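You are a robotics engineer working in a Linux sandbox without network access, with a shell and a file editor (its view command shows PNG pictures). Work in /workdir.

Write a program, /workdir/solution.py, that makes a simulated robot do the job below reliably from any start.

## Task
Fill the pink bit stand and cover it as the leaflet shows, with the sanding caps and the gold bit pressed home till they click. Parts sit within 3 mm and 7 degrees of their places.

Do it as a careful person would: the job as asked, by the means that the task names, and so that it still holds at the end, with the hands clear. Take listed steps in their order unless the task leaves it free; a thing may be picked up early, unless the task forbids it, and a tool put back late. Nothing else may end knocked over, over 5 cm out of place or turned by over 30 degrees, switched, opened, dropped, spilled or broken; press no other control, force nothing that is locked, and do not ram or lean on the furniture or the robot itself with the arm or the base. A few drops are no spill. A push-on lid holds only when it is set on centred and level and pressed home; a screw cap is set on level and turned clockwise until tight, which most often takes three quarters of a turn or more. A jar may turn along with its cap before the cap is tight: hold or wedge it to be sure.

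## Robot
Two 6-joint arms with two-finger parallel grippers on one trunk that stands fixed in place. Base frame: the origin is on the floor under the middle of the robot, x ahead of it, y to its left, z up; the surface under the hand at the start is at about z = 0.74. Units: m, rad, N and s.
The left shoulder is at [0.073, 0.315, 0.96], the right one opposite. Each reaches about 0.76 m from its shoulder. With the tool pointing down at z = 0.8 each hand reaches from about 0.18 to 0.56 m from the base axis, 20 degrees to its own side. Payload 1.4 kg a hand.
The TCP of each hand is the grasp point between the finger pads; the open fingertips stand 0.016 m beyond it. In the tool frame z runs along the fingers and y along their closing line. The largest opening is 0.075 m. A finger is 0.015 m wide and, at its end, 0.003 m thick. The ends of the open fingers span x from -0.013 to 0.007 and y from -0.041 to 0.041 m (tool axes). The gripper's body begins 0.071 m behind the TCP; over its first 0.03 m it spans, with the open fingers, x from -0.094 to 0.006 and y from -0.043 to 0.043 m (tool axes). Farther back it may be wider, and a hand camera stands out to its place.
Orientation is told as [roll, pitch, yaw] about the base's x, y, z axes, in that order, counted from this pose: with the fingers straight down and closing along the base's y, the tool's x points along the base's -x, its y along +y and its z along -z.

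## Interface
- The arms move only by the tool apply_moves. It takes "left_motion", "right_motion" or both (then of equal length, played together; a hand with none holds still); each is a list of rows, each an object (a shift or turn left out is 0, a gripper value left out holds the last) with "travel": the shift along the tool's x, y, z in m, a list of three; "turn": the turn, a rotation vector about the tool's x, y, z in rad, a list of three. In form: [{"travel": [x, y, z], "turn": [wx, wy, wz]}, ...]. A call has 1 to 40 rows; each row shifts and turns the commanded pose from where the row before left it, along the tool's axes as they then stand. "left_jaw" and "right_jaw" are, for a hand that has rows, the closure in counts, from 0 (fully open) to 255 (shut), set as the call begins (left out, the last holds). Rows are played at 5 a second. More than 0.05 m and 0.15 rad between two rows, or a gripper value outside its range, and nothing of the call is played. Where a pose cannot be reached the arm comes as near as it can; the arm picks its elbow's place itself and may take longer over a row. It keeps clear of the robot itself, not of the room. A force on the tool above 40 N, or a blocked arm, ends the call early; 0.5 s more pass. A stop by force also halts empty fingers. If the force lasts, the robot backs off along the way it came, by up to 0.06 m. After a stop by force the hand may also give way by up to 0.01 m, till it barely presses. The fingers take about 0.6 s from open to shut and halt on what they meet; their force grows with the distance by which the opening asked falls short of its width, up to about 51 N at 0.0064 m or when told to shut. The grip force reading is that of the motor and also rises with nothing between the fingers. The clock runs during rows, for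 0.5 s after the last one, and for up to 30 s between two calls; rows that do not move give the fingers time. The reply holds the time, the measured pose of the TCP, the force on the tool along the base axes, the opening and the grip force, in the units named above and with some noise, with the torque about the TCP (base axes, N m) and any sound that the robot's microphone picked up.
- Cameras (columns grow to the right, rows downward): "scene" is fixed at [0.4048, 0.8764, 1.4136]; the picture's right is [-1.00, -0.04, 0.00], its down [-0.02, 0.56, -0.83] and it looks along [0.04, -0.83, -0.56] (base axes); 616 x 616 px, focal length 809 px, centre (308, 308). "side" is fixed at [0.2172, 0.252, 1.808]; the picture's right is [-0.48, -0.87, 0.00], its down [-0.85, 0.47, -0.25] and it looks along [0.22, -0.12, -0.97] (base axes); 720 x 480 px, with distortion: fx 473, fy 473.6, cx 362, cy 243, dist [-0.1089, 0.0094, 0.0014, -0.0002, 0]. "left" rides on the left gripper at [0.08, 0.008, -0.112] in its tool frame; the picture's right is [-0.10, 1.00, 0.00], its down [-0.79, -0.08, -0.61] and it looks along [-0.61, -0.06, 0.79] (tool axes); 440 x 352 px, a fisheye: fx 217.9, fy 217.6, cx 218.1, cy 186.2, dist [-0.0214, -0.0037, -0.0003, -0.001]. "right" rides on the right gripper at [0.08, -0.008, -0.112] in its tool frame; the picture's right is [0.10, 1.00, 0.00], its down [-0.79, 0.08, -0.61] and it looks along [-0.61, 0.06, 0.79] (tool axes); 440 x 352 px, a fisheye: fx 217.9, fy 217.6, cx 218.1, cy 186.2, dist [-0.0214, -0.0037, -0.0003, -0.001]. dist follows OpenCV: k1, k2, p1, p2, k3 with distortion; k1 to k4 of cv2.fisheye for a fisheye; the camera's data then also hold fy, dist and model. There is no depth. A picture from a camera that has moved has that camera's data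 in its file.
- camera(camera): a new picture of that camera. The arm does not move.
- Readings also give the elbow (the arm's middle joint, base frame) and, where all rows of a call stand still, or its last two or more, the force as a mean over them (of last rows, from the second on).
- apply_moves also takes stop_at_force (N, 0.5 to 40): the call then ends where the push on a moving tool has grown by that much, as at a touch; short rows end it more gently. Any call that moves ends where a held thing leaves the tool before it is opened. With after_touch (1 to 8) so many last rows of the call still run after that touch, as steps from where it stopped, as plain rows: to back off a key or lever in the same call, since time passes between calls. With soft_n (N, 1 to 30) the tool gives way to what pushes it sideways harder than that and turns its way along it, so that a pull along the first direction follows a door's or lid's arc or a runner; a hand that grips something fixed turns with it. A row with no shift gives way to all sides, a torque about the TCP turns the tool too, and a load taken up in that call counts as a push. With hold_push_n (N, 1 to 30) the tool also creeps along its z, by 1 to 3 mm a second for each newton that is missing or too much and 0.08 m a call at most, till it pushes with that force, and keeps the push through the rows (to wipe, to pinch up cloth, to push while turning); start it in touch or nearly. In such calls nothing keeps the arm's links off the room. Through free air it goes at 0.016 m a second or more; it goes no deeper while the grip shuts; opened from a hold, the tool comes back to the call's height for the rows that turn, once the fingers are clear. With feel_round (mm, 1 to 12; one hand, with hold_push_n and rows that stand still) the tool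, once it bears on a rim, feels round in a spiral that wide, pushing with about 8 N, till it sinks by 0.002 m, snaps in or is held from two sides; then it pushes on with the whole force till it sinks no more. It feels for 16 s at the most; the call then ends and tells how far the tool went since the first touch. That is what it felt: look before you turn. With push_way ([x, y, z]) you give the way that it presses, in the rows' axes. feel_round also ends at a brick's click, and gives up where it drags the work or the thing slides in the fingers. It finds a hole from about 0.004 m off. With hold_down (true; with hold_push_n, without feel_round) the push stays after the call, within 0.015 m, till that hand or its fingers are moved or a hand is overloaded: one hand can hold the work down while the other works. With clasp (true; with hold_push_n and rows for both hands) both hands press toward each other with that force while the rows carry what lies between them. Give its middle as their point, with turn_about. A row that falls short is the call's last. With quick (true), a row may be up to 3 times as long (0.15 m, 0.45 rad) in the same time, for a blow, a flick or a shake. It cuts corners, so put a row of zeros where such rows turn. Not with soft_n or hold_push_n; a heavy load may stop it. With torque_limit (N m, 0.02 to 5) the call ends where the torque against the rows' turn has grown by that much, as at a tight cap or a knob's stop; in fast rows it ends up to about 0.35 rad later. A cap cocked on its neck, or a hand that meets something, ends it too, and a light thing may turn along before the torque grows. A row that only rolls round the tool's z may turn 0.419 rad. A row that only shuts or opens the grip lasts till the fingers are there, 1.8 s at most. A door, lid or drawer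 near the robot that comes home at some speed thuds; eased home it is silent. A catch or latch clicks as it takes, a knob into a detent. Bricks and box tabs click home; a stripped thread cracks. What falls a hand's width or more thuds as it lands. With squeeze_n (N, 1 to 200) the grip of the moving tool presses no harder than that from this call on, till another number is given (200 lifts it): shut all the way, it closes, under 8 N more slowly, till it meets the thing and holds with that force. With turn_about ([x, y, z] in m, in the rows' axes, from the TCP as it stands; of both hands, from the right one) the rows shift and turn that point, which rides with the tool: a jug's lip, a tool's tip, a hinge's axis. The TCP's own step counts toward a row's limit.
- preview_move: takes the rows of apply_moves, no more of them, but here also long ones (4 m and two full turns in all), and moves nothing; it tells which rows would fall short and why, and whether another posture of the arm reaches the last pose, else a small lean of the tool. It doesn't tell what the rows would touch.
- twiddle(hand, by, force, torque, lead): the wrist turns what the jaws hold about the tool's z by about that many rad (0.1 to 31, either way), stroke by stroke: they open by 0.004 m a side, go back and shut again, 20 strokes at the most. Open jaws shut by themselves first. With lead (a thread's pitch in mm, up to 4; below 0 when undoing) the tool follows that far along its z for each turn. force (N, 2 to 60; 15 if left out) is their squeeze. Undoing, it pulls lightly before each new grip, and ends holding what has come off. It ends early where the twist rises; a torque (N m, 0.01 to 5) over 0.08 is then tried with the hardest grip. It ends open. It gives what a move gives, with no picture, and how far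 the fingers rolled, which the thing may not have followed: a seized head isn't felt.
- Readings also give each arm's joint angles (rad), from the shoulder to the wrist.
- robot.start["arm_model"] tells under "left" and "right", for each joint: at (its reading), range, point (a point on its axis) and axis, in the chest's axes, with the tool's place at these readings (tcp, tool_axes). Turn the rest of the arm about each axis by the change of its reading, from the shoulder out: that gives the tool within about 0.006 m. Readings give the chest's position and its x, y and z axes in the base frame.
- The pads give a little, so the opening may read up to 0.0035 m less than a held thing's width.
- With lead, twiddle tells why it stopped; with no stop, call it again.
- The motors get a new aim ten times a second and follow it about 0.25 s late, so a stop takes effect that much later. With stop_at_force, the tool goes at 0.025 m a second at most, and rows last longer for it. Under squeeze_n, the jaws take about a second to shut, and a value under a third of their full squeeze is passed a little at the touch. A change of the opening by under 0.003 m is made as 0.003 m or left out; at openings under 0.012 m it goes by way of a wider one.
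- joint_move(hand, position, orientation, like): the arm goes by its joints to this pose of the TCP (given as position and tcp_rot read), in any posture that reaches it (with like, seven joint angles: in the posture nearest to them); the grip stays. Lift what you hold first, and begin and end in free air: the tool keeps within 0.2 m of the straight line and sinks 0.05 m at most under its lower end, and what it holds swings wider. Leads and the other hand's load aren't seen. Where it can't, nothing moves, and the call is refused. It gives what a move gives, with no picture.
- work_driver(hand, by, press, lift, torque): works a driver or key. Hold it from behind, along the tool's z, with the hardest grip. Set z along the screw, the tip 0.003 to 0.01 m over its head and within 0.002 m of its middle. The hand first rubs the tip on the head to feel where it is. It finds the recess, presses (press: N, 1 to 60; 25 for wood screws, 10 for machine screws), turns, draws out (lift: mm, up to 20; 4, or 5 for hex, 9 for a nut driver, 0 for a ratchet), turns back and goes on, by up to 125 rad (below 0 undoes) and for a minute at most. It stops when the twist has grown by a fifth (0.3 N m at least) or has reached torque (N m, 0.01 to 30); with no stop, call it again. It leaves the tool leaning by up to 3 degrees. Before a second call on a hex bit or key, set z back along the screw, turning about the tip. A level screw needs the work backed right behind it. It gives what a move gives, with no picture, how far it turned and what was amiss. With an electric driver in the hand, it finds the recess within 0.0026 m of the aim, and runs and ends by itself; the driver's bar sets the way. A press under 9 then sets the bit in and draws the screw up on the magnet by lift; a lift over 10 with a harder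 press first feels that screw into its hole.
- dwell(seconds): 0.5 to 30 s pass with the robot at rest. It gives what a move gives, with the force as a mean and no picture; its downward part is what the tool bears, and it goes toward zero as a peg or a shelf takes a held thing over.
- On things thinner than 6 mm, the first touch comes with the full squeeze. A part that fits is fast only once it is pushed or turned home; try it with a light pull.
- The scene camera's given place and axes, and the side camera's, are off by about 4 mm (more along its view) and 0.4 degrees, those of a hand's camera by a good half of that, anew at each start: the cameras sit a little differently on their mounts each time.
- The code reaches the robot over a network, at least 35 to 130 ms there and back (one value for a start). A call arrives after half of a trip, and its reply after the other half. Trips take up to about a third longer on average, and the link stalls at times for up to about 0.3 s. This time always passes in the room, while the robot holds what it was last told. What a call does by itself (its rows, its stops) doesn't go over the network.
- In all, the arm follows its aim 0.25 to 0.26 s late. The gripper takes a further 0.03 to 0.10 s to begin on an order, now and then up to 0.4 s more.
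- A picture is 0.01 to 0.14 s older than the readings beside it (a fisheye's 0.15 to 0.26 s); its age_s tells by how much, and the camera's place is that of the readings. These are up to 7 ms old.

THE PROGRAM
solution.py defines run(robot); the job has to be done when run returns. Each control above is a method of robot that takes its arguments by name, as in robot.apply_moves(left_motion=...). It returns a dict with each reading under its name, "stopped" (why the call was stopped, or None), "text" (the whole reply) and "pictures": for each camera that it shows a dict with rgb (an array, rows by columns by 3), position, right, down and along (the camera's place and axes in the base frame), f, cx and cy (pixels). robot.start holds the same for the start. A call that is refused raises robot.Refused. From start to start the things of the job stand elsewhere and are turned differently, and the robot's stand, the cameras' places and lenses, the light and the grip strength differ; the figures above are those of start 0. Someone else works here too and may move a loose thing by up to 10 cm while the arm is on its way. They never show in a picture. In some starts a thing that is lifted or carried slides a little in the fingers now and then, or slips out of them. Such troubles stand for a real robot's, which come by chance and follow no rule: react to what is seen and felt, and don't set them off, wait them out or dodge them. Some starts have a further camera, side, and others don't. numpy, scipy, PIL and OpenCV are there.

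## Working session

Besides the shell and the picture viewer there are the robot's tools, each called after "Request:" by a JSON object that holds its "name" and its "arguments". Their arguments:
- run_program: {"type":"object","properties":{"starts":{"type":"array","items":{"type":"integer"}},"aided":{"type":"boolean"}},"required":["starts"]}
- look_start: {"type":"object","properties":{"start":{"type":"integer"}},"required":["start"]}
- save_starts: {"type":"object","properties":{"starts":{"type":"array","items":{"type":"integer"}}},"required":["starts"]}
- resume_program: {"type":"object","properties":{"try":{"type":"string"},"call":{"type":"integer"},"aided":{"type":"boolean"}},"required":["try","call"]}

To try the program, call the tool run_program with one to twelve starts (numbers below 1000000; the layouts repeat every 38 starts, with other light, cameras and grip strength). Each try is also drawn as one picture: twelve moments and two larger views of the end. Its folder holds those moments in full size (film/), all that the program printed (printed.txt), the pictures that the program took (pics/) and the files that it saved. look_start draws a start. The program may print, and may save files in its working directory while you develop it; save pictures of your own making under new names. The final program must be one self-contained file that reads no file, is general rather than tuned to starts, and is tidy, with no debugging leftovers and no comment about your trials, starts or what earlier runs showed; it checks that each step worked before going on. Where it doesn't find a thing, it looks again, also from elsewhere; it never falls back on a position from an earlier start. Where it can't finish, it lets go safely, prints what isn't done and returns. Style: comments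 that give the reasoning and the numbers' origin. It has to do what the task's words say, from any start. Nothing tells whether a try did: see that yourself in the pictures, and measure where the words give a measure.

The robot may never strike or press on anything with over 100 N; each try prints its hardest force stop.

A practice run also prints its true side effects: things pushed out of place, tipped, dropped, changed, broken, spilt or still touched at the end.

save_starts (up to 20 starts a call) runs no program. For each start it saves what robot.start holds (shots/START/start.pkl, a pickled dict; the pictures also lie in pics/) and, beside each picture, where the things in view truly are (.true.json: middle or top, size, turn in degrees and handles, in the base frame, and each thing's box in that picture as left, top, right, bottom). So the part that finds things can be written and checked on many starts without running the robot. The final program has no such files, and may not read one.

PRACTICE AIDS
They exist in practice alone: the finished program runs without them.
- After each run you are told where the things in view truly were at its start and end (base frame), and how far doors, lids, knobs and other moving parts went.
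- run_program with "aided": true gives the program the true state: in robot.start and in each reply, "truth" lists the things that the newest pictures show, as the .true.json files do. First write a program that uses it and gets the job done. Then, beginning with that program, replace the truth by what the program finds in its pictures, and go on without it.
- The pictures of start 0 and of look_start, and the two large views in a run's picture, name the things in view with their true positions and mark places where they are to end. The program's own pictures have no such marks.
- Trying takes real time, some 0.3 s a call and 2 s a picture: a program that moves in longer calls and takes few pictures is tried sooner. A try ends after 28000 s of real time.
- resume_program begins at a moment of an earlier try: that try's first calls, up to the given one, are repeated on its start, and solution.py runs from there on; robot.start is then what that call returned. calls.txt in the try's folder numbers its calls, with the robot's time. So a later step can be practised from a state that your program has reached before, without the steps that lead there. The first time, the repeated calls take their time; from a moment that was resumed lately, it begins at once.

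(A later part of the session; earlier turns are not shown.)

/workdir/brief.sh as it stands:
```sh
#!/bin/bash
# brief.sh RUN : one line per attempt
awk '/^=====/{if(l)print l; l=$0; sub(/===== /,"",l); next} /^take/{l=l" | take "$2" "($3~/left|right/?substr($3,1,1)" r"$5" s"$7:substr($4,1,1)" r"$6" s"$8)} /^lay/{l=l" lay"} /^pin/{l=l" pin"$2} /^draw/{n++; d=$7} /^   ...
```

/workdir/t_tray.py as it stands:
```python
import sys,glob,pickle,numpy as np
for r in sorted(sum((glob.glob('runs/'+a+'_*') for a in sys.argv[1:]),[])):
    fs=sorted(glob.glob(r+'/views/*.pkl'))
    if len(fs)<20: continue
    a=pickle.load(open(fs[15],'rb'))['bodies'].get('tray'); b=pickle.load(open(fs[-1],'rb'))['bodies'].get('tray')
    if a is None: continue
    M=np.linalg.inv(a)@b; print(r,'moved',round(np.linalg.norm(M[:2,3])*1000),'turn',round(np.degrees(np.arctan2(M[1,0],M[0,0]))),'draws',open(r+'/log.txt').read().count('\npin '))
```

Request:
{"name": "run_program", "arguments": {"starts": [1140,1142,1143,1144,1145,1146,1150,1152,1153,1154,1160,1161], "aided": true}}

```text
start 1140: the program ran to its end; ended at 3699 s after 1653 calls; force stops 1, the hardest at 40 N; side effects: none; picture: runs/048_start1140/film.png
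truly, at the start (base frame, m): bit stand middle [0.443, 0.093, 0.765], turned -1.0 degrees; orange polisher middle [0.497, 0.296, 0.767], turned -113.0 degrees; blue polisher middle [0.522, 0.288, 0.769], turned -90.0 degrees; green polisher middle [0.561, 0.182, 0.746], turned 166.0 degrees; yellow polisher middle [0.427, 0.305, 0.747], turned -155.0 degrees; pink polisher middle [0.573, 0.3, 0.746], turned 165.0 degrees; white polisher middle [0.563, 0.233, 0.746], turned -2.0 degrees; small mandrel middle [0.522, 0.224, 0.765], turned -90.0 degrees; medium mandrel middle [0.383, 0.268, 0.746], turned -136.0 degrees; large mandrel middle [0.561, 0.27, 0.75], turned 101.0 degrees; purple brush bit middle [0.522, 0.256, 0.767], turned -90.0 degrees; red felt bit middle [0.458, 0.224, 0.766], turned -90.0 degrees; drill handpiece middle [0.576, -0.154, 0.799], turned -90.0 degrees; clear dust cover middle [0.517, -0.259, 0.783], turned -169.0 degrees; small sanding cap middle [0.422, 0.19, 0.751], turned 180.0 degrees; medium sanding cap middle [0.422, 0.28, 0.755], turned -90.0 degrees
truly, at the end (base frame, m): bit stand middle [0.443, 0.093, 0.765], turned -1.0 degrees; orange polisher middle [0.344, 0.111, 0.767], turned 46.0 degrees; blue polisher middle [0.374, 0.111, 0.77], turned -98.0 degrees; green polisher middle [0.404, 0.11, 0.767], turned 82.0 degrees; yellow polisher middle [0.435, 0.109, 0.767], turned -155.0 degrees; pink polisher middle [0.465, 0.109, 0.77], turned -96.0 degrees; white polisher middle [0.494, 0.108, 0.767], turned 65.0 degrees; small mandrel middle [0.358, 0.078, 0.766], turned -80.0 degrees; medium mandrel middle [0.388, 0.078, 0.768], turned -84.0 degrees; large mandrel middle [0.419, 0.078, 0.77], turned -95.0 degrees; purple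 brush bit middle [0.448, 0.078, 0.767], turned -68.0 degrees; red felt bit middle [0.479, 0.076, 0.766], turned 51.0 degrees; drill handpiece middle [0.547, 0.091, 0.803], turned -42.0 degrees; clear dust cover middle [0.419, 0.093, 0.787], turned 179.0 degrees; small sanding cap middle [0.358, 0.078, 0.782], turned -115.0 degrees; medium sanding cap middle [0.388, 0.077, 0.784], turned -46.0 degrees
Setback: the left arm stopped: stopped in row 9 (left hand): the held thing left the tool; the commanded pose is now the measured one
Setback: the left arm stopped: stopped in row 1 (left hand): the held thing left the tool; the commanded pose is now the measured one
Setback: the fingers did not close on the orange
Setback: the left arm stopped: stopped in row 12 (left hand): the held thing left the tool; the commanded pose is now the measured one
Setback: the orange has to be taken anew
Setback: the left arm stopped: stopped in row 35 (left hand): the held thing left the tool; the commanded pose is now the measured one
Setback: the orange has to be taken anew
Setback: the left arm stopped: stopped in row 20 (left hand): the held thing left the tool; the commanded pose is now the measured one
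Setback: the orange has to be taken anew
Setback: the left arm stopped: stopped in row 1 (left hand): the force on the tool passed its limit at 40 N (the readings are from after the stop); the commanded pose is now the measured one
All is in its place.
t 3699 cpu 159 calls 1653 views 477

start 1142: the program ran to its end; ended at 1982 s after 1093 calls; force stops 0; side effects: none; picture: runs/048_start1142/film.png
truly, at the start (base frame, m): bit stand middle [0.461, -0.027, 0.765], turned -139.0 degrees; orange polisher middle [0.56, 0.188, 0.747], turned 136.0 degrees; blue polisher middle [0.522, 0.238, 0.769], turned -90.0 degrees; green polisher middle [0.494, 0.178, 0.768], turned 108.0 degrees; yellow polisher middle [0.49, 0.206, 0.767], turned -90.0 degrees; pink polisher middle [0.522, 0.142, 0.769], turned -90.0 degrees; white polisher middle [0.458, 0.238, 0.767], turned -90.0 degrees; small mandrel middle [0.522, 0.174, 0.765], turned -90.0 degrees; medium mandrel middle [0.426, 0.262, 0.754], turned 81.0 degrees; large mandrel middle [0.591, 0.167, 0.748], turned -137.0 degrees; purple brush bit middle [0.522, 0.206, 0.767], turned -90.0 degrees; red felt bit middle [0.562, 0.227, 0.746], turned 175.0 degrees; drill handpiece middle [0.579, -0.226, 0.799], turned -87.0 degrees; clear dust cover middle [0.431, -0.345, 0.782], turned 61.0 degrees; small sanding cap middle [0.422, 0.15, 0.753], turned -90.0 degrees; medium sanding cap middle [0.617, 0.186, 0.746], turned 58.0 degrees
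truly, at the end (base frame, m): bit stand middle [0.461, -0.027, 0.765], turned -139.0 degrees; orange polisher middle [0.547, 0.026, 0.767], turned 45.0 degrees; blue polisher middle [0.524, 0.007, 0.77], turned -58.0 degrees; green polisher middle [0.501, -0.014, 0.767], turned 158.0 degrees; yellow polisher middle [0.479, -0.033, 0.767], turned -143.0 degrees; pink polisher middle [0.456, -0.053, 0.769], turned -128.0 degrees; white polisher middle [0.433, -0.072, 0.767], turned -134.0 degrees; small mandrel middle [0.515, 0.04, 0.765], turned -45.0 degrees; large mandrel middle [0.47, 0.002, 0.77], turned 34.0 degrees; purple brush bit middle [0.447, -0.018, 0.767], turned -133.0 degrees; red felt bit middle [0.424, -0.038, 0.767], turned 28.0 degrees; drill handpiece middle [0.383, -0.094, 0.803], turned -55.0 degrees; clear dust cover middle [0.48, -0.012, 0.787], turned 41.0 degrees; small sanding cap middle [0.515, 0.04, 0.782], turned -92.0 degrees; medium sanding cap middle [0.493, 0.021, 0.784], turned 134.0 degrees; large sanding cap middle [0.47, 0.002, 0.786], turned -127.0 degrees
All is in its place.
t 1982 cpu 86 calls 1093 views 279

start 1143: the program ran to its end; ended at 2494 s after 1334 calls; force stops 0; side effects: none; picture: runs/048_start1143/film.png
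truly, at the start (base frame, m): bit stand middle [0.462, -0.069, 0.765], turned 18.0 degrees; orange polisher middle [0.468, 0.25, 0.766], turned 67.0 degrees; blue polisher middle [0.522, 0.238, 0.769], turned -90.0 degrees; green polisher middle [0.458, 0.142, 0.767], turned -90.0 degrees; yellow polisher middle [0.537, 0.114, 0.746], turned -94.0 degrees; pink polisher middle [0.522, 0.142, 0.769], turned -90.0 degrees; white polisher middle [0.546, 0.217, 0.752], turned 170.0 degrees; small mandrel middle [0.522, 0.174, 0.765], turned -90.0 degrees; medium mandrel middle [0.458, 0.206, 0.767], turned -90.0 degrees; large mandrel middle [0.378, 0.11, 0.748], turned 22.0 degrees; purple brush bit middle [0.449, 0.305, 0.746], turned -98.0 degrees; red felt bit middle [0.458, 0.174, 0.766], turned -90.0 degrees; drill handpiece middle [0.581, -0.231, 0.799], turned -86.0 degrees; clear dust cover middle [0.452, -0.259, 0.783], turned -151.0 degrees; small sanding cap middle [0.546, 0.176, 0.751], turned 45.0 degrees; medium sanding cap middle [0.422, 0.23, 0.755], turned -90.0 degrees
truly, at the end (base frame, m): bit stand middle [0.462, -0.069, 0.765], turned 18.0 degrees; orange polisher middle [0.363, -0.086, 0.767], turned -102.0 degrees; blue polisher middle [0.391, -0.075, 0.77], turned 85.0 degrees; green polisher middle [0.42, -0.067, 0.767], turned 105.0 degrees; yellow polisher middle [0.449, -0.057, 0.767], turned 14.0 degrees; pink polisher middle [0.477, -0.048, 0.769], turned -107.0 degrees; white polisher middle [0.505, -0.038, 0.767], turned 50.0 degrees; medium mandrel middle [0.416, -0.102, 0.767], turned -86.0 degrees; large mandrel middle [0.445, -0.093, 0.77], turned 94.0 degrees; purple brush bit middle [0.472, -0.082, 0.768], turned 63.0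 degrees; red felt bit middle [0.501, -0.074, 0.767], turned 145.0 degrees; drill handpiece middle [0.56, -0.037, 0.803], turned -59.0 degrees; clear dust cover middle [0.438, -0.076, 0.787], turned -162.0 degrees; small sanding cap middle [0.387, -0.112, 0.782], turned -164.0 degrees; medium sanding cap middle [0.417, -0.102, 0.784], turned 22.0 degrees; large sanding cap middle [0.446, -0.093, 0.786], turned -47.0 degrees
Setback: the left arm stopped: stopped in row 15 (left hand): the held thing left the tool; the commanded pose is now the measured one
Setback: the orange has to be taken anew
Setback: the small cap cannot be put in as it is held
Setback: the left arm stopped: stopped in row 2 (left hand): the held thing left the tool; the commanded pose is now the measured one
All is in its place.
t 2494 cpu 111 calls 1334 views 338

start 1144: the program ran to its end; ended at 1768 s after 1020 calls; force stops 0; side effects: none; picture: runs/048_start1144/film.png
truly, at the start (base frame, m): bit stand middle [0.479, -0.096, 0.765], turned -162.0 degrees; orange polisher middle [0.49, 0.124, 0.767], turned -90.0 degrees; blue polisher middle [0.564, 0.193, 0.747], turned 79.0 degrees; green polisher middle [0.392, 0.054, 0.746], turned -82.0 degrees; yellow polisher middle [0.49, 0.156, 0.767], turned -90.0 degrees; pink polisher middle [0.579, 0.077, 0.746], turned 135.0 degrees; white polisher middle [0.569, 0.126, 0.746], turned -175.0 degrees; small mandrel middle [0.522, 0.124, 0.765], turned -90.0 degrees; medium mandrel middle [0.538, 0.203, 0.767], turned 27.0 degrees; large mandrel middle [0.49, 0.188, 0.77], turned -90.0 degrees; purple brush bit middle [0.422, 0.073, 0.752], turned 168.0 degrees; red felt bit middle [0.407, 0.027, 0.746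], turned -76.0 degrees; drill handpiece middle [0.575, -0.285, 0.799], turned -90.0 degrees; clear dust cover middle [0.402, -0.349, 0.781], turned 102.0 degrees; small sanding cap middle [0.593, 0.155, 0.745], turned -14.0 degrees; medium sanding cap middle [0.422, 0.18, 0.755], turned -90.0 degrees
truly, at the end (base frame, m): bit stand middle [0.479, -0.096, 0.765], turned -162.0 degrees; orange polisher middle [0.578, -0.081, 0.767], turned -99.0 degrees; blue polisher middle [0.55, -0.089, 0.77], turned 63.0 degrees; green polisher middle [0.521, -0.099, 0.767], turned -147.0 degrees; yellow polisher middle [0.493, -0.108, 0.767], turned -58.0 degrees; pink polisher middle [0.465, -0.118, 0.77], turned -87.0 degrees; white polisher middle [0.436, -0.126, 0.767], turned -107.0 degrees; medium mandrel middle [0.526, -0.064, 0.768], turned 61.0 degrees; large mandrel middle [0.497, -0.073, 0.77], turned -166.0 degrees; purple brush bit middle [0.468, -0.083, 0.768], turned 93.0 degrees; red felt bit middle [0.441, -0.092, 0.767], turned 44.0 degrees; drill handpiece middle [0.38, -0.127, 0.803], turned -80.0 degrees; clear dust cover middle [0.502, -0.089, 0.787], turned -162.0 degrees; small sanding cap middle [0.555, -0.055, 0.782], turned 52.0 degrees; medium sanding cap middle [0.527, -0.064, 0.784], turned -121.0 degrees; large sanding cap middle [0.497, -0.073, 0.786], turned -136.0 degrees
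All is in its place.
t 1768 cpu 81 calls 1020 views 264

start 1145: the program ran to its end; ended at 2494 s after 1445 calls; force stops 1, the hardest at 40 N; side effects: none; picture: runs/048_start1145/film.png
truly, at the start (base frame, m): bit stand middle [0.48, -0.067, 0.765], turned 172.0 degrees; orange polisher middle [0.436, 0.275, 0.746], turned -111.0 degrees; blue polisher middle [0.449, 0.117, 0.746], turned 63.0 degrees; green polisher middle [0.557, 0.134, 0.752], turned -159.0 degrees; yellow polisher middle [0.557, 0.177, 0.747], turned 60.0 degrees; pink polisher middle [0.522, 0.142, 0.769], turned -90.0 degrees; white polisher middle [0.458, 0.238, 0.767], turned -90.0 degrees; small mandrel middle [0.522, 0.174, 0.765], turned -90.0 degrees; medium mandrel middle [0.458, 0.206, 0.767], turned -90.0 degrees; large mandrel middle [0.578, 0.249, 0.748], turned -177.0 degrees; purple brush bit middle [0.499, 0.197, 0.767], turned 27.0 degrees; red felt bit middle [0.405, 0.129, 0.747], turned -38.0 degrees; drill handpiece middle [0.57, -0.23, 0.799], turned -76.0 degrees; clear dust cover middle [0.465, -0.332, 0.782], turned 96.0 degrees; small sanding cap middle [0.478, 0.114, 0.745], turned -118.0 degrees; medium sanding cap middle [0.422, 0.23, 0.755], turned -90.0 degrees
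truly, at the end (base frame, m): bit stand middle [0.48, -0.067, 0.765], turned 172.0 degrees; orange polisher middle [0.576, -0.098, 0.767], turned 66.0 degrees; blue polisher middle [0.545, -0.094, 0.77], turned 156.0 degrees; green polisher middle [0.517, -0.089, 0.767], turned 66.0 degrees; yellow polisher middle [0.487, -0.084, 0.767], turned 27.0 degrees; pink polisher middle [0.457, -0.08, 0.769], turned -136.0 degrees; white polisher middle [0.427, -0.076, 0.767], turned -139.0 degrees; small mandrel middle [0.566, -0.064, 0.765], turned -74.0 degrees; medium mandrel middle [0.537, -0.06, 0.767], turned -75.0 degrees; large mandrel middle [0.507, -0.056, 0.77], turned -143.0 degrees; purple brush bit middle [0.476, -0.051, 0.767], turned -83.0 degrees; red felt bit middle [0.447, -0.046, 0.766], turned 35.0 degrees; drill handpiece middle [0.377, -0.052, 0.803], turned -34.0 degrees; clear dust cover middle [0.505, -0.071, 0.787], turned 172.0 degrees; small sanding cap middle [0.567, -0.065, 0.782], turned -89.0 degrees; medium sanding cap middle [0.537, -0.061, 0.784], turned -135.0 degrees
Setback: the fingers did not close on the blue
Setback: the fingers did not close on the blue
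Setback: the pull does not free the purple
Setback: the purple has to be taken anew
Setback: the left arm stopped: stopped in row 2 (left hand): the force on the tool passed its limit at 40 N (the readings are from after the stop); the commanded pose is now the measured one
Setback: the purple has to be taken anew
All is in its place.
t 2494 cpu 113 calls 1445 views 344

start 1146: the program ran to its end; ended at 2342 s after 1184 calls; force stops 0; side effects: none; picture: runs/048_start1146/film.png
truly, at the start (base frame, m): bit stand middle [0.464, -0.038, 0.765], turned 70.0 degrees; orange polisher middle [0.427, 0.264, 0.752], turned 8.0 degrees; blue polisher middle [0.522, 0.238, 0.769], turned -90.0 degrees; green polisher middle [0.488, 0.171, 0.767], turned -73.0 degrees; yellow polisher middle [0.485, 0.222, 0.768], turned -153.0 degrees; pink polisher middle [0.429, 0.123, 0.752], turned -152.0 degrees; white polisher middle [0.557, 0.141, 0.747], turned 118.0 degrees; small mandrel middle [0.522, 0.174, 0.765], turned -90.0 degrees; medium mandrel middle [0.584, 0.181, 0.746], turned 145.0 degrees; large mandrel middle [0.568, 0.244, 0.748], turned 166.0 degrees; purple brush bit middle [0.522, 0.206, 0.767], turned -90.0 degrees; red felt bit middle [0.458, 0.174, 0.766], turned -90.0 degrees; drill handpiece middle [0.576, -0.237, 0.799], turned -86.0 degrees; clear dust cover middle [0.427, -0.341, 0.782], turned 20.0 degrees; small sanding cap middle [0.422, 0.15, 0.753], turned -90.0 degrees; medium sanding cap middle [0.422, 0.23, 0.755], turned -90.0 degrees
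truly, at the end (base frame, m): bit stand middle [0.464, -0.038, 0.765], turned 70.0 degrees; orange polisher middle [0.416, -0.127, 0.767], turned 68.0 degrees; blue polisher middle [0.426, -0.097, 0.769], turned -81.0 degrees; green polisher middle [0.436, -0.07, 0.767], turned 13.0 degrees; yellow polisher middle [0.447, -0.042, 0.767], turned -165.0 degrees; pink polisher middle [0.456, -0.013, 0.769], turned 65.0 degrees; white polisher middle [0.466, 0.016, 0.767], turned 65.0 degrees; large mandrel middle [0.472, -0.066, 0.77], turned 105.0 degrees; purple brush bit middle [0.482, -0.039, 0.768], turned -129.0 degrees; red felt bit middle [0.492, -0.01, 0.767], turned -114.0 degrees; drill handpiece middle [0.499, 0.06, 0.803], turned -62.0 degrees; clear dust cover middle [0.457, -0.06, 0.787], turned 70.0 degrees; small sanding cap middle [0.452, -0.124, 0.782], turned -159.0 degrees; medium sanding cap middle [0.462, -0.096, 0.784], turned -137.0 degrees; large sanding cap middle [0.473, -0.066, 0.786], turned -140.0 degrees; gold carbide bit middle [0.499, 0.06, 0.863], turned -78.0 degrees
All is in its place.
t 2342 cpu 100 calls 1184 views 312

start 1150: the program ran to its end; ended at 2395 s after 1273 calls; force stops 0; side effects: none; picture: runs/048_start1150/film.png
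truly, at the start (base frame, m): bit stand middle [0.455, 0.01, 0.765], turned -90.0 degrees; orange polisher middle [0.415, 0.146, 0.756], turned -1.0 degrees; blue polisher middle [0.522, 0.288, 0.77], turned -90.0 degrees; green polisher middle [0.458, 0.192, 0.767], turned -90.0 degrees; yellow polisher middle [0.531, 0.338, 0.746], turned -130.0 degrees; pink polisher middle [0.522, 0.175, 0.768], turned 139.0 degrees; white polisher middle [0.458, 0.288, 0.767], turned -90.0 degrees; small mandrel middle [0.522, 0.224, 0.765], turned -90.0 degrees; medium mandrel middle [0.563, 0.17, 0.746], turned 114.0 degrees; large mandrel middle [0.417, 0.193, 0.754], turned 136.0 degrees; purple brush bit middle [0.494, 0.284, 0.767], turned -63.0 degrees; red felt bit middle [0.458, 0.224, 0.766], turned -90.0 degrees; drill handpiece middle [0.575, -0.185, 0.799], turned -90.0 degrees; clear dust cover middle [0.493, -0.245, 0.783], turned -90.0 degrees; small sanding cap middle [0.547, 0.223, 0.751], turned 89.0 degrees; medium sanding cap middle [0.376, 0.286, 0.747], turned 40.0 degrees
truly, at the end (base frame, m): bit stand middle [0.455, 0.01, 0.765], turned -90.0 degrees; orange polisher middle [0.471, 0.109, 0.767], turned -43.0 degrees; blue polisher middle [0.471, 0.079, 0.77], turned -153.0 degrees; green polisher middle [0.471, 0.049, 0.767], turned -32.0 degrees; yellow polisher middle [0.471, 0.02, 0.767], turned -55.0 degrees; pink polisher middle [0.471, -0.01, 0.77], turned 5.0 degrees; white polisher middle [0.471, -0.041, 0.767], turned -115.0 degrees; small mandrel middle [0.438, 0.094, 0.766], turned 63.0 degrees; medium mandrel middle [0.439, 0.064, 0.768], turned -1.0 degrees; large mandrel middle [0.438, 0.033, 0.77], turned 74.0 degrees; purple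 brush bit middle [0.553, 0.035, 0.746], turned 144.0 degrees; red felt bit middle [0.44, -0.025, 0.767], turned -109.0 degrees; drill handpiece middle [0.455, -0.094, 0.803], turned -107.0 degrees; clear dust cover middle [0.455, 0.034, 0.787], turned -90.0 degrees; small sanding cap middle [0.438, 0.093, 0.782], turned 127.0 degrees; medium sanding cap middle [0.438, 0.063, 0.784], turned -54.0 degrees
Setback: the left arm stopped: stopped in row 6 (left hand): the held thing left the tool; the commanded pose is now the measured one
Setback: no way to take the purple
Setback: no way to take the purple
Setback: the fingers did not close on the purple
Setback: no way to take the purple
Setback: no way to take the purple
Setback: no way to take the purple
Setback: no way to take the purple
Setback: no way to take the purple
Not done: purple
t 2395 cpu 120 calls 1273 views 347

start 1152: the program ran to its end; ended at 3374 s after 1680 calls; force stops 0; side effects: none; picture: runs/048_start1152/film.png
truly, at the start (base frame, m): bit stand middle [0.474, 0.08, 0.765], turned 180.0 degrees; orange polisher middle [0.592, 0.215, 0.746], turned -74.0 degrees; blue polisher middle [0.633, 0.279, 0.746], turned 156.0 degrees; green polisher middle [0.499, 0.232, 0.766], turned -149.0 degrees; yellow polisher middle [0.54, 0.306, 0.767], turned -90.0 degrees; pink polisher middle [0.615, 0.244, 0.747], turned 103.0 degrees; white polisher middle [0.508, 0.338, 0.767], turned -90.0 degrees; small mandrel middle [0.572, 0.274, 0.765], turned -90.0 degrees; medium mandrel middle [0.513, 0.393, 0.746], turned -103.0 degrees; large mandrel middle [0.635, 0.321, 0.748], turned 17.0 degrees; purple brush bit middle [0.54, 0.274, 0.767], turned 68.0 degrees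; red felt bit middle [0.508, 0.274, 0.766], turned -90.0 degrees; drill handpiece middle [0.637, -0.099, 0.799], turned -81.0 degrees; clear dust cover middle [0.515, -0.161, 0.783], turned 47.0 degrees; small sanding cap middle [0.472, 0.25, 0.753], turned -90.0 degrees; medium sanding cap middle [0.472, 0.33, 0.755], turned -90.0 degrees
truly, at the end (base frame, m): bit stand middle [0.474, 0.08, 0.765], turned 180.0 degrees; orange polisher middle [0.574, 0.063, 0.767], turned -162.0 degrees; blue polisher middle [0.544, 0.063, 0.769], turned 174.0 degrees; green polisher middle [0.513, 0.064, 0.767], turned -71.0 degrees; yellow polisher middle [0.484, 0.064, 0.767], turned -32.0 degrees; pink polisher middle [0.454, 0.064, 0.77], turned 29.0 degrees; white polisher middle [0.423, 0.064, 0.767], turned -111.0 degrees; small mandrel middle [0.559, 0.095, 0.765], turned -137.0 degrees; medium mandrel middle [0.529, 0.095, 0.767], turned 61.0 degrees; large mandrel middle [0.5, 0.095, 0.77], turned -133.0 degrees; purple brush bit middle [0.469, 0.096, 0.767], turned 35.0 degrees; red felt bit middle [0.438, 0.096, 0.767], turned 67.0 degrees; drill handpiece middle [0.371, 0.081, 0.803], turned -53.0 degrees; clear dust cover middle [0.499, 0.078, 0.787], turned 0.0 degrees; small sanding cap middle [0.559, 0.095, 0.782], turned 161.0 degrees; medium sanding cap middle [0.529, 0.095, 0.784], turned -91.0 degrees
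Setback: the left arm stopped: stopped in row 7 (left hand): the held thing left the tool; the commanded pose is now the measured one
Setback: the green has to be taken anew
Setback: the left arm stopped: stopped in row 5 (left hand): the held thing left the tool; the commanded pose is now the measured one
Setback: the fingers did not close on the green
Setback: the right arm stopped: stopped in row 2 (right hand): the arm was blocked (hand on something outside); the commanded pose is now the measured one
Setback: the fingers did not close on the medium cap
Setback: it slipped out of the fingers
Setback: the fingers do not get round the small cap
Setback: the medium cap cannot be put in as it is held
All is in its place.
t 3374 cpu 169 calls 1680 views 441

start 1153: the program ran to its end; ended at 2646 s after 1434 calls; force stops 0; side effects: none; picture: runs/048_start1153/film.png
truly, at the start (base frame, m): bit stand middle [0.466, -0.059, 0.765], turned 154.0 degrees; orange polisher middle [0.573, 0.118, 0.746], turned 77.0 degrees; blue polisher middle [0.502, 0.301, 0.746], turned -4.0 degrees; green polisher middle [0.43, 0.146, 0.752], turned -170.0 degrees; yellow polisher middle [0.582, 0.249, 0.746], turned -176.0 degrees; pink polisher middle [0.522, 0.142, 0.769], turned -90.0 degrees; white polisher middle [0.458, 0.238, 0.767], turned -90.0 degrees; small mandrel middle [0.522, 0.174, 0.765], turned -90.0 degrees; medium mandrel middle [0.586, 0.21, 0.746], turned 165.0 degrees; large mandrel middle [0.409, 0.264, 0.753], turned -2.0 degrees; purple brush bit middle [0.493, 0.222, 0.768], turned 30.0 degrees; red felt bit middle [0.553, 0.176, 0.752], turned 7.0 degrees; drill handpiece middle [0.571, -0.218, 0.799], turned -86.0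 degrees; clear dust cover middle [0.442, -0.32, 0.781], turned -53.0 degrees; small sanding cap middle [0.501, 0.116, 0.745], turned -145.0 degrees; medium sanding cap middle [0.422, 0.23, 0.755], turned -90.0 degrees
truly, at the end (base frame, m): bit stand middle [0.466, -0.059, 0.765], turned 154.0 degrees; orange polisher middle [0.549, -0.117, 0.767], turned 40.0 degrees; blue polisher middle [0.522, -0.104, 0.769], turned 9.0 degrees; green polisher middle [0.495, -0.09, 0.767], turned 2.0 degrees; yellow polisher middle [0.468, -0.077, 0.767], turned 118.0 degrees; pink polisher middle [0.442, -0.064, 0.77], turned -123.0 degrees; white polisher middle [0.415, -0.051, 0.767], turned 174.0 degrees; small mandrel middle [0.55, -0.083, 0.765], turned -95.0 degrees; medium mandrel middle [0.523, -0.07, 0.767], turned 169.0 degrees; large mandrel middle [0.496, -0.055, 0.77], turned -73.0 degrees; purple brush bit middle [0.468, -0.042, 0.767], turned 162.0 degrees; red felt bit middle [0.442, -0.029, 0.767], turned -34.0 degrees; drill handpiece middle [0.374, -0.013, 0.803], turned -30.0 degrees; clear dust cover middle [0.489, -0.07, 0.787], turned -26.0 degrees; small sanding cap middle [0.55, -0.084, 0.782], turned 108.0 degrees; medium sanding cap middle [0.523, -0.07, 0.784], turned -132.0 degrees
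Setback: the left arm stopped: stopped in row 5 (left hand): the held thing left the tool; the commanded pose is now the measured one
Setback: the fingers did not close on the medium mandrel
All is in its place.
t 2646 cpu 146 calls 1434 views 378

start 1154: the program ran to its end; ended at 2780 s after 1430 calls; force stops 0; side effects: none; picture: runs/048_start1154/film.png
truly, at the start (base frame, m): bit stand middle [0.485, -0.003, 0.765], turned -10.0 degrees; orange polisher middle [0.621, 0.25, 0.745], turned 148.0 degrees; blue polisher middle [0.507, 0.159, 0.746], turned -77.0 degrees; green polisher middle [0.616, 0.208, 0.746], turned 178.0 degrees; yellow polisher middle [0.435, 0.137, 0.746], turned 80.0 degrees; pink polisher middle [0.614, 0.292, 0.746], turned 137.0 degrees; white polisher middle [0.537, 0.259, 0.767], turned -163.0 degrees; small mandrel middle [0.572, 0.224, 0.765], turned -90.0 degrees; medium mandrel middle [0.508, 0.256, 0.767], turned -90.0 degrees; large mandrel middle [0.571, 0.173, 0.764], turned -107.0 degrees; purple brush bit middle [0.458, 0.31, 0.747], turned -136.0 degrees; red felt bit middle [0.5, 0.359, 0.746], turned -77.0 degrees; drill handpiece middle [0.623, -0.19, 0.799], turned -87.0 degrees; clear dust cover middle [0.544, -0.254, 0.783], turned -87.0 degrees; small sanding cap middle [0.485, 0.238, 0.751], turned 2.0 degrees; medium sanding cap middle [0.472, 0.28, 0.755], turned -90.0 degrees
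truly, at the end (base frame, m): bit stand middle [0.517, 0.088, 0.765], turned 18.0 degrees; orange polisher middle [0.417, 0.072, 0.767], turned -4.0 degrees; blue polisher middle [0.446, 0.081, 0.77], turned 131.0 degrees; green polisher middle [0.475, 0.091, 0.767], turned 42.0 degrees; yellow polisher middle [0.503, 0.1, 0.767], turned 33.0 degrees; pink polisher middle [0.531, 0.109, 0.77], turned 45.0 degrees; white polisher middle [0.56, 0.119, 0.767], turned 0.0 degrees; medium mandrel middle [0.47, 0.056, 0.768], turned -110.0 degrees; large mandrel middle [0.498, 0.065, 0.77], turned -117.0 degrees; purple brush bit middle [0.526, 0.075, 0.767], turned 38.0 degrees; red felt bit middle [0.555, 0.084, 0.767], turned 63.0 degrees; drill handpiece middle [0.4, 0.39, 0.749], turned 44.0 degrees; clear dust cover middle [0.493, 0.079, 0.787], turned 18.0 degrees; small sanding cap middle [0.441, 0.046, 0.782], turned 4.0 degrees; medium sanding cap middle [0.471, 0.056, 0.784], turned 72.0 degrees; large sanding cap middle [0.497, 0.064, 0.786], turned -27.0 degrees
Setback: the fingers did not close on the orange
Setback: the left arm stopped: stopped in row 6 (left hand): the held thing left the tool; the commanded pose is now the measured one
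Setback: a straight move is out of reach
Setback: the handpiece's top is not to be seen
Setback: the handpiece's top is not to be seen
Setback: the handpiece's top is not to be seen
Setback: the handpiece's top is not to be seen
Setback: the handpiece's top is not to be seen
Setback: the handpiece's top is not to be seen
Setback: the handpiece's top is not to be seen
Setback: the handpiece's top is not to be seen
Not done: gold
t 2780 cpu 133 calls 1430 views 424

start 1160: the program ran to its end; ended at 2132 s after 1158 calls; force stops 0; side effects: none; picture: runs/048_start1160/film.png
truly, at the start (base frame, m): bit stand middle [0.435, -0.049, 0.765], turned 0.0 degrees; orange polisher middle [0.566, 0.231, 0.752], turned -105.0 degrees; blue polisher middle [0.522, 0.238, 0.769], turned -90.0 degrees; green polisher middle [0.464, 0.083, 0.746], turned -81.0 degrees; yellow polisher middle [0.515, 0.079, 0.746], turned -102.0 degrees; pink polisher middle [0.566, 0.136, 0.746], turned -18.0 degrees; white polisher middle [0.458, 0.238, 0.767], turned -90.0 degrees; small mandrel middle [0.522, 0.174, 0.765], turned -90.0 degrees; medium mandrel middle [0.454, 0.19, 0.768], turned 118.0 degrees; large mandrel middle [0.426, 0.257, 0.754], turned -35.0 degrees; purple brush bit middle [0.522, 0.206, 0.767], turned -90.0 degrees; red felt bit middle [0.403, 0.18, 0.752], turned 117.0 degrees; drill handpiece middle [0.576, -0.249, 0.799], turned -87.0 degrees; clear dust cover middle [0.433, -0.335, 0.782], turned 132.0 degrees; small sanding cap middle [0.555, 0.255, 0.751], turned -12.0 degrees; medium sanding cap middle [0.422, 0.23, 0.755], turned -90.0 degrees
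truly, at the end (base frame, m): bit stand middle [0.435, -0.049, 0.765], turned 0.0 degrees; orange polisher middle [0.335, -0.033, 0.767], turned -15.0 degrees; blue polisher middle [0.365, -0.033, 0.769], turned 172.0 degrees; green polisher middle [0.395, -0.032, 0.767], turned 56.0 degrees; yellow polisher middle [0.425, -0.033, 0.767], turned 62.0 degrees; pink polisher middle [0.454, -0.033, 0.77], turned -26.0 degrees; white polisher middle [0.485, -0.033, 0.767], turned -57.0 degrees; medium mandrel middle [0.38, -0.065, 0.768], turned -44.0 degrees; large mandrel middle [0.41, -0.065, 0.77], turned 45.0 degrees; purple brush bit middle [0.44, -0.064, 0.768], turned -134.0 degrees; red felt bit middle [0.47, -0.064, 0.767], turned 75.0 degrees; drill handpiece middle [0.538, -0.048, 0.803], turned -61.0 degrees; clear dust cover middle [0.409, -0.049, 0.787], turned -180.0 degrees; small sanding cap middle [0.349, -0.066, 0.782], turned 127.0 degrees; medium sanding cap middle [0.379, -0.066, 0.784], turned -129.0 degrees; large sanding cap middle [0.411, -0.066, 0.786], turned -148.0 degrees
Setback: the left arm stopped: out of reach
All is in its place.
t 2132 cpu 97 calls 1158 views 300

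start 1161: the program ran to its end; ended at 2963 s after 1485 calls; force stops 0; side effects: none; picture: runs/048_start1161/film.png
truly, at the start (base frame, m): bit stand middle [0.486, -0.047, 0.765], turned 22.0 degrees; orange polisher middle [0.408, 0.189, 0.752], turned 129.0 degrees; blue polisher middle [0.556, 0.094, 0.746], turned -21.0 degrees; green polisher middle [0.445, 0.207, 0.768], turned -161.0 degrees; yellow polisher middle [0.46, 0.274, 0.746], turned -104.0 degrees; pink polisher middle [0.523, 0.293, 0.746], turned -91.0 degrees; white polisher middle [0.45, 0.234, 0.767], turned -88.0 degrees; small mandrel middle [0.516, 0.172, 0.765], turned -88.0 degrees; medium mandrel middle [0.421, 0.113, 0.752], turned -156.0 degrees; large mandrel middle [0.482, 0.235, 0.77], turned -88.0 degrees; purple brush bit middle [0.415, 0.261, 0.746], turned 106.0 degrees; red felt bit middle [0.452, 0.17, 0.766], turned -88.0 degrees; drill handpiece middle [0.576, -0.226, 0.799], turned -85.0 degrees; clear dust cover middle [0.446, -0.325, 0.781], turned 101.0 degrees; small sanding cap middle [0.416, 0.145, 0.753], turned -88.0 degrees; medium sanding cap middle [0.572, 0.227, 0.746], turned -15.0 degrees
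truly, at the end (base frame, m): bit stand middle [0.486, -0.047, 0.765], turned 22.0 degrees; orange polisher middle [0.387, -0.069, 0.767], turned 146.0 degrees; blue polisher middle [0.415, -0.059, 0.77], turned 67.0 degrees; green polisher middle [0.443, -0.047, 0.767], turned -163.0 degrees; yellow polisher middle [0.471, -0.036, 0.767], turned 148.0 degrees; pink polisher middle [0.499, -0.024, 0.769], turned 67.0 degrees; white polisher middle [0.527, -0.013, 0.767], turned 116.0 degrees; small mandrel middle [0.414, -0.094, 0.766], turned -48.0 degrees; medium mandrel middle [0.442, -0.082, 0.767], turned 35.0 degrees; large mandrel middle [0.469, -0.07, 0.77], turned 42.0 degrees; purple brush bit middle [0.497, -0.06, 0.768], turned 7.0 degrees; red felt bit middle [0.524, -0.048, 0.767], turned -39.0 degrees; drill handpiece middle [0.581, -0.008, 0.803], turned -58.0 degrees; clear dust cover middle [0.464, -0.056, 0.787], turned -158.0 degrees; small sanding cap middle [0.415, -0.094, 0.782], turned 72.0 degrees; medium sanding cap middle [0.443, -0.083, 0.784], turned -25.0 degrees
Setback: the tray comes along
Setback: the white has to be taken anew
Setback: the yellow is not to be found
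Setback: the white cannot be put in as it is held
Setback: the fingers did not close on the yellow
Setback: the large cap cannot be put in as it is held
All is in its place.
t 2963 cpu 178 calls 1485 views 435
```

```bash
cd /workdir; for s in 1140 1150 1154; do echo "== $s"; bash brief.sh 048_start$s; done; python t_tray.py 048
```

```text
== 1140
orange 1 t 90.0 | take orange l r0.02 s1 pin0.12 SLIP !left arm stopped: stopped in row 9 (left han SLIP !left arm stopped: stopped in row 1 (left han !fingers did not close on the orange
orange 2 t 172.8 | take orange l r0.01 s3 pin0.13 SLIP draw10:11.1 !left arm stopped: stopped in row 12 (left ha !orange has to be taken anew
blue 1 t 388.4 | take blue l r0.01 s9 p seat
green 1 t 502.8 | take green l r0.06 s92 lay
green 2 t 546.8 | take green l r0.07 s54 p seat
orange 3 t 618.0 | take orange l r0.01 s-0 pin0.15 SLIP draw3:2.3 !left arm stopped: stopped in row 35 (left ha !orange has to be taken anew
orange 4 t 718.7 | take orange l r0.02 s8 pin0.33 SLIP draw3:2.7 !left arm stopped: stopped in row 20 (left ha !orange has to be taken anew
orange 5 t 852.3 | take orange l r0.02 s-6 pin0.27 draw139:40.7 p p p p seat
yellow 1 t 2207.4 | take yellow l r0.10 s107 lay
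yellow 2 t 2290.2 | take yellow r r0.06 s53 p seat
pink 1 t 2363.9 | take pink l r0.07 s136 lay
pink 2 t 2412.4 | take pink r r0.08 s59 p seat
white 1 t 2487.2 | take white l r0.10 s86 lay
white 2 t 2539.1 | take white l r0.06 s53 p seat
small mandrel 1 t 2610.2 | take small l r0.02 s16 !left arm stopped: stopped in row 1 (left han p seat
medium mandrel 1 t 2678.6 | take medium l r0.05 s94 lay
medium mandrel 2 t 2724.9 | take medium l r0.09 s56 p p seat
large mandrel 1 t 2803.8 | take large l r0.07 s142 lay
large mandrel 2 t 2853.0 | take large r r0.07 s60 p seat
small cap 1 t 2929.3 | take small l r0.13 s62 p seat CLICK seat
medium cap 1 t 3027.0 | take medium l r0.11 s65 p seat CLICK seat
large cap 1 t 3118.9 | take large l r0.02 s90 lay
large cap 2 t 3164.0 | take large l r0.05 s54 p seat CLICK seat
purple 1 t 3260.2 | take purple l r0.01 s14 p seat
red 1 t 3329.4 | take red l r0.01 s10 p seat
cover 1 t 3395.3
handpiece 1 t 3536.1 | take handpiece r r0.03 s45 p
gold 1 t 3595.7 | take gold l r0.01 s25 p p CLICK seat
== 1150
blue 1 t 88.8 | take blue l r0.01 s10 p p p p p seat
green 1 t 194.6 | take green l r0.01 s10 p seat
orange 1 t 267.8 | take orange l r0.12 s60 p seat
white 1 t 341.4 | take white l r0.01 s20 p seat
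yellow 1 t 409.8 | take yellow l r0.05 s96 lay
yellow 2 t 457.1 | take yellow l r0.05 s46 p seat
pink 1 t 528.2 | take pink l r0.03 s134 lay
pink 2 t 572.5 | take pink l r0.07 s52 p p p p p seat
small mandrel 1 t 670.4 | take small l r0.02 s0 p seat
medium mandrel 1 t 740.8 | take medium l r0.07 s-76 lay
medium mandrel 2 t 784.2 | take medium l r0.09 s56 p seat
large mandrel 1 t 864.7 | take large l r0.04 s-124 lay
large mandrel 2 t 920.7 | take large l r0.07 s59 p seat
large cap 1 t 991.7 | take large l r0.01 s10 p seat CLICK seat
small cap 1 t 1085.9 | take small l r0.10 s-83 lay
small cap 2 t 1132.2 | take small l r0.12 s53 p seat CLICK seat
medium cap 1 t 1220.6 | take medium l r0.02 s91 lay
medium cap 2 t 1274.2 | take medium l r0.07 s53 p seat CLICK seat
purple 1 t 1374.1 | take purple l r0.01 s3 pin0.13 draw30:41.0 SLIP !left arm stopped: stopped in row 6 (left han
red 1 t 1708.1 | take red l r0.01 s10 p seat
purple 2 t 1773.8 !no way to take the purple
purple 3 t 1843.2 !no way to take the purple
purple 4 t 1893.9 | take purple r r0.67 s89 !fingers did not close on the purple
purple 5 t 2036.2 !no way to take the purple
purple 6 t 2085.6 !no way to take the purple
purple 7 t 2098.7 !no way to take the purple
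purple 8 t 2113.5 !no way to take the purple
purple 9 t 2126.8 !no way to take the purple
cover 1 t 2140.8
handpiece 1 t 2226.1 | take handpiece r r0.01 s20 p
gold 1 t 2293.8 | take gold l r0.02 s30 p CLICK seat
== 1154
orange 1 t 85.2 | take orange l r0.33 s91 !fingers did not close on the orange
orange 2 t 128.0 | take green l r0.15 s89 lay
blue 1 t 171.3 | take blue l r0.11 s-42 lay
blue 2 t 220.2 | take blue l r0.07 s58 p seat
green 1 t 290.5 | take green l r0.06 s49 p seat
orange 3 t 358.5 | take orange l r0.56 s93 lay
orange 4 t 400.1 | take orange l r0.06 s52 p seat
white 1 t 478.1 | take white l r0.04 s-19 pin0.14 draw27:40.2 p seat
yellow 1 t 820.2 | take yellow l r0.03 s89 lay
yellow 2 t 915.5 | take yellow l r0.06 s50 p seat
pink 1 t 987.0 | take pink l r0.12 s127 lay
pink 2 t 1025.8 | take pink l r0.07 s55 p seat
small mandrel 1 t 1093.4 | take small l r0.02 s16 p seat
medium mandrel 1 t 1157.9 | take medium l r0.01 s10 p seat
large mandrel 1 t 1225.3 | take large l r0.05 s-96 lay
large mandrel 2 t 1270.4 | take large l r0.06 s56 p seat
medium cap 1 t 1339.2 | take medium l r0.02 s-4 p seat CLICK seat
small cap 1 t 1437.5 | take small l r0.17 s141 lay
small cap 2 t 1484.7 | take small l r0.12 s53 SLIP !left arm stopped: stopped in row 6 (left han
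large cap 1 t 1535.9 | take large l r0.07 s53 p seat CLICK seat
small cap 3 t 1633.4 | take small l r0.05 s-91 lay
small cap 4 t 1696.1 | take small l r0.12 s53 p seat CLICK seat
purple 1 t 1791.3 | take purple l r0.03 s-90 lay
purple 2 t 1833.0 | take purple l r0.05 s48 p seat
red 1 t 1902.9 | take red l r0.03 s-90 lay
red 2 t 1949.2 | take red l r0.08 s55 p seat
cover 1 t 2014.2
handpiece 1 t 2129.1 | take handpiece r r0.02 s40 p
gold 1 t 2195.2 | take gold l r0.03 s45 p p p !a straight move is out of reach lay
gold 2 t 2323.7 !handpiece's top is not to be seen
gold 3 t 2373.3 !handpiece's top is not to be seen
gold 4 t 2431.0 !handpiece's top is not to be seen
gold 5 t 2486.9 !handpiece's top is not to be seen
gold 6 t 2549.1 !handpiece's top is not to be seen
gold 7 t 2606.9 !handpiece's top is not to be seen
gold 8 t 2666.0 !handpiece's top is not to be seen
gold 9 t 2722.1 !handpiece's top is not to be seen
runs/048_start1140 moved 88 turn 22 draws 5
runs/048_start1142 moved 5 turn 4 draws 1
runs/048_start1143 moved 6 turn 6 draws 3
runs/048_start1144 moved 4 turn 0 draws 1
runs/048_start1145 moved 16 turn 7 draws 2
runs/048_start1146 moved 9 turn 5 draws 2
runs/048_start1150 moved 4 turn -1 draws 1
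runs/048_start1152 moved 9 turn -22 draws 6
runs/048_start1153 moved 22 turn 10 draws 1
runs/048_start1154 moved 12 turn 1 draws 1
runs/048_start1160 moved 22 turn -26 draws 1
runs/048_start1161 moved 69 turn 89 draws 2
```

View /workdir/runs/048_start1154/film.png

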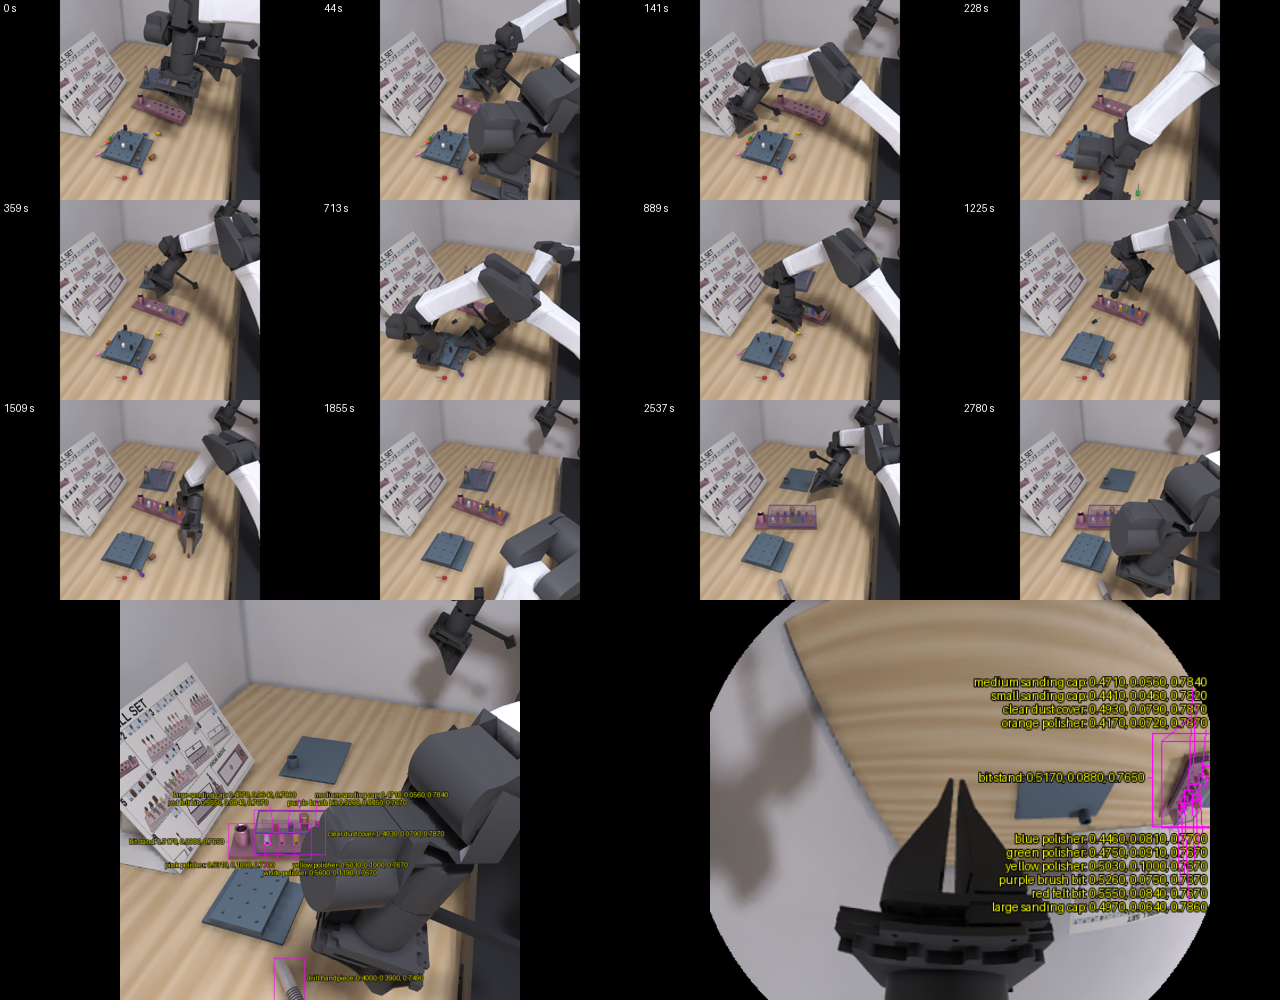

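```bash
cd /workdir; awk '/^===== handpiece/{p=1} /^===== gold 2/{p=0} p' runs/048_start1154/log.txt | cut -c1-220
```

```text
===== handpiece 1 t 2129.1
  [v303 look r  call 1130]
  [v304 look r t call 1132]
  [v305 look r p call 1134]
collet 3 0.28 [-0.2 -0.6  0.6]
options [(np.float64(0.02), 'handpiece', True)]
take handpiece right risk 0.02 slant 40 w 19.4 open 42 z [0.62, 0.18, -0.77] foot [40.2  0.  54.4] h [57.1]
  [v306 look r ts call 1136]
miss [ 0.1  0.5 -0.2] push 1.4
  [v307 down r  call 1140]
  shut 6 19.5 5.5 [0.3, -0.1, 0.8] t 2156.8
  shut 200 18.8 51.2 [0.5, -0.3, 0.9] t 2158.4
width 18.8 planned 19.4
goal risk 0.0 slant 40
  [v308 look r c call 1146]
  [v309 look r cs call 1148]
poke [-0.5  0. ] [-0.4 -0.2] [ 2.1 -1.4] depth 39.6 lag 1.7 push 0.6 
  [v310 look r c call 1169]
  [v311 look r c call 1171]
  [v312 look r c call 1173]
collet 3 0.28 [ 1.6 -1.4  0. ]
===== gold 1 t 2195.2
  [v313 look l t call 1176]
  [v314 look l t call 1178]
  [v315 look l t call 1180]
  [v316 look l t call 1182]
  [v317 look l ts call 1184]
  [v318 look l ts call 1186]
  [v319 look l ts call 1188]
  [v320 look l t call 1190]
  [v321 look l t call 1192]
  fit gold m0.70 [534, 198, 778] [0.0, 0.0, 1.0] 
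options [(np.float64(0.03), 'gold', True)]
  [v322 look l  call 1194]
  [v323 look l cs call 1196]
  [v324 look l c call 1198]
collet 3 0.23 [ 4.2 -3.8 -1.2]
take gold left risk 0.03 slant 45 w 6.6 open 28 z [0.64, 0.3, -0.71] foot [23.7  0.  31.3] h [28.7]
  [v325 look l t call 1200]
recheck 0.56 1.0 [-0.4  0.8  0. ] ['tray']
miss [-0.4  0.2 -0.3] push 0.1
  [v326 down l  call 1208]
  shut 6 5.9 7.9 [0.3, -0.7, 0.8] t 2268.3
  shut 200 5.3 52.2 [0.6, 0.3, -0.1] t 2269.9
width 5.3 planned 6.6
  [v327 look l  call 1212]
   tray share 0.66
   tray lift [-0.6 -0.2  1.1]
  [v328 gauge r  call 1217]
  gauge gold 0.94 foot shift [-0.5  0.   2.1] swing 0
goal risk 0.0 slant 45
  [v329 look l c call 1219]
collet 1 0.29 [-0.2  1.9 -0.4]
  [v330 look l cs call 1221]
collet 1 0.28 [ 0.9 -0.4  0.5]
poke [ 0.6 -0. ] [0.7 0. ] [ 3.6 -0.2] depth 1.0 lag 4.7 push 7.7 
  [v331 look l cs call 1227]
collet 1 0.28 [-0.3  0.1 -0.2]
poke [-0.8 -0. ] [-0.7  0.3] [0.4 0.6] depth 4.2 lag 4.2 push 1.9 
  [v332 look l cs call 1233]
collet 1 0.17 [ 7.2 -4.4  4.4]
poke [ 1.  -1.8] [-1.7 -1.4] [-0.  -1.8] depth -0.2 lag 3.2 push 6.2 
  [v333 look l c call 1240]
collet 1 0.21 [ 4.7 -4.3  3. ]
!!!!! SETBACK a straight move is out of reach
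lay gold left risk 0.13 slant 45 w 6.3 open 12 z [0.17, -0.3, -0.94] foot [23.2  0.  33.4] h [7.5]
   << 1241 ['heard: thud'] None
  [v334 look l  call 1242]
  shut 200 0.1 37.8 [-0.1, -0.4, -0.3] t 2323.7
```

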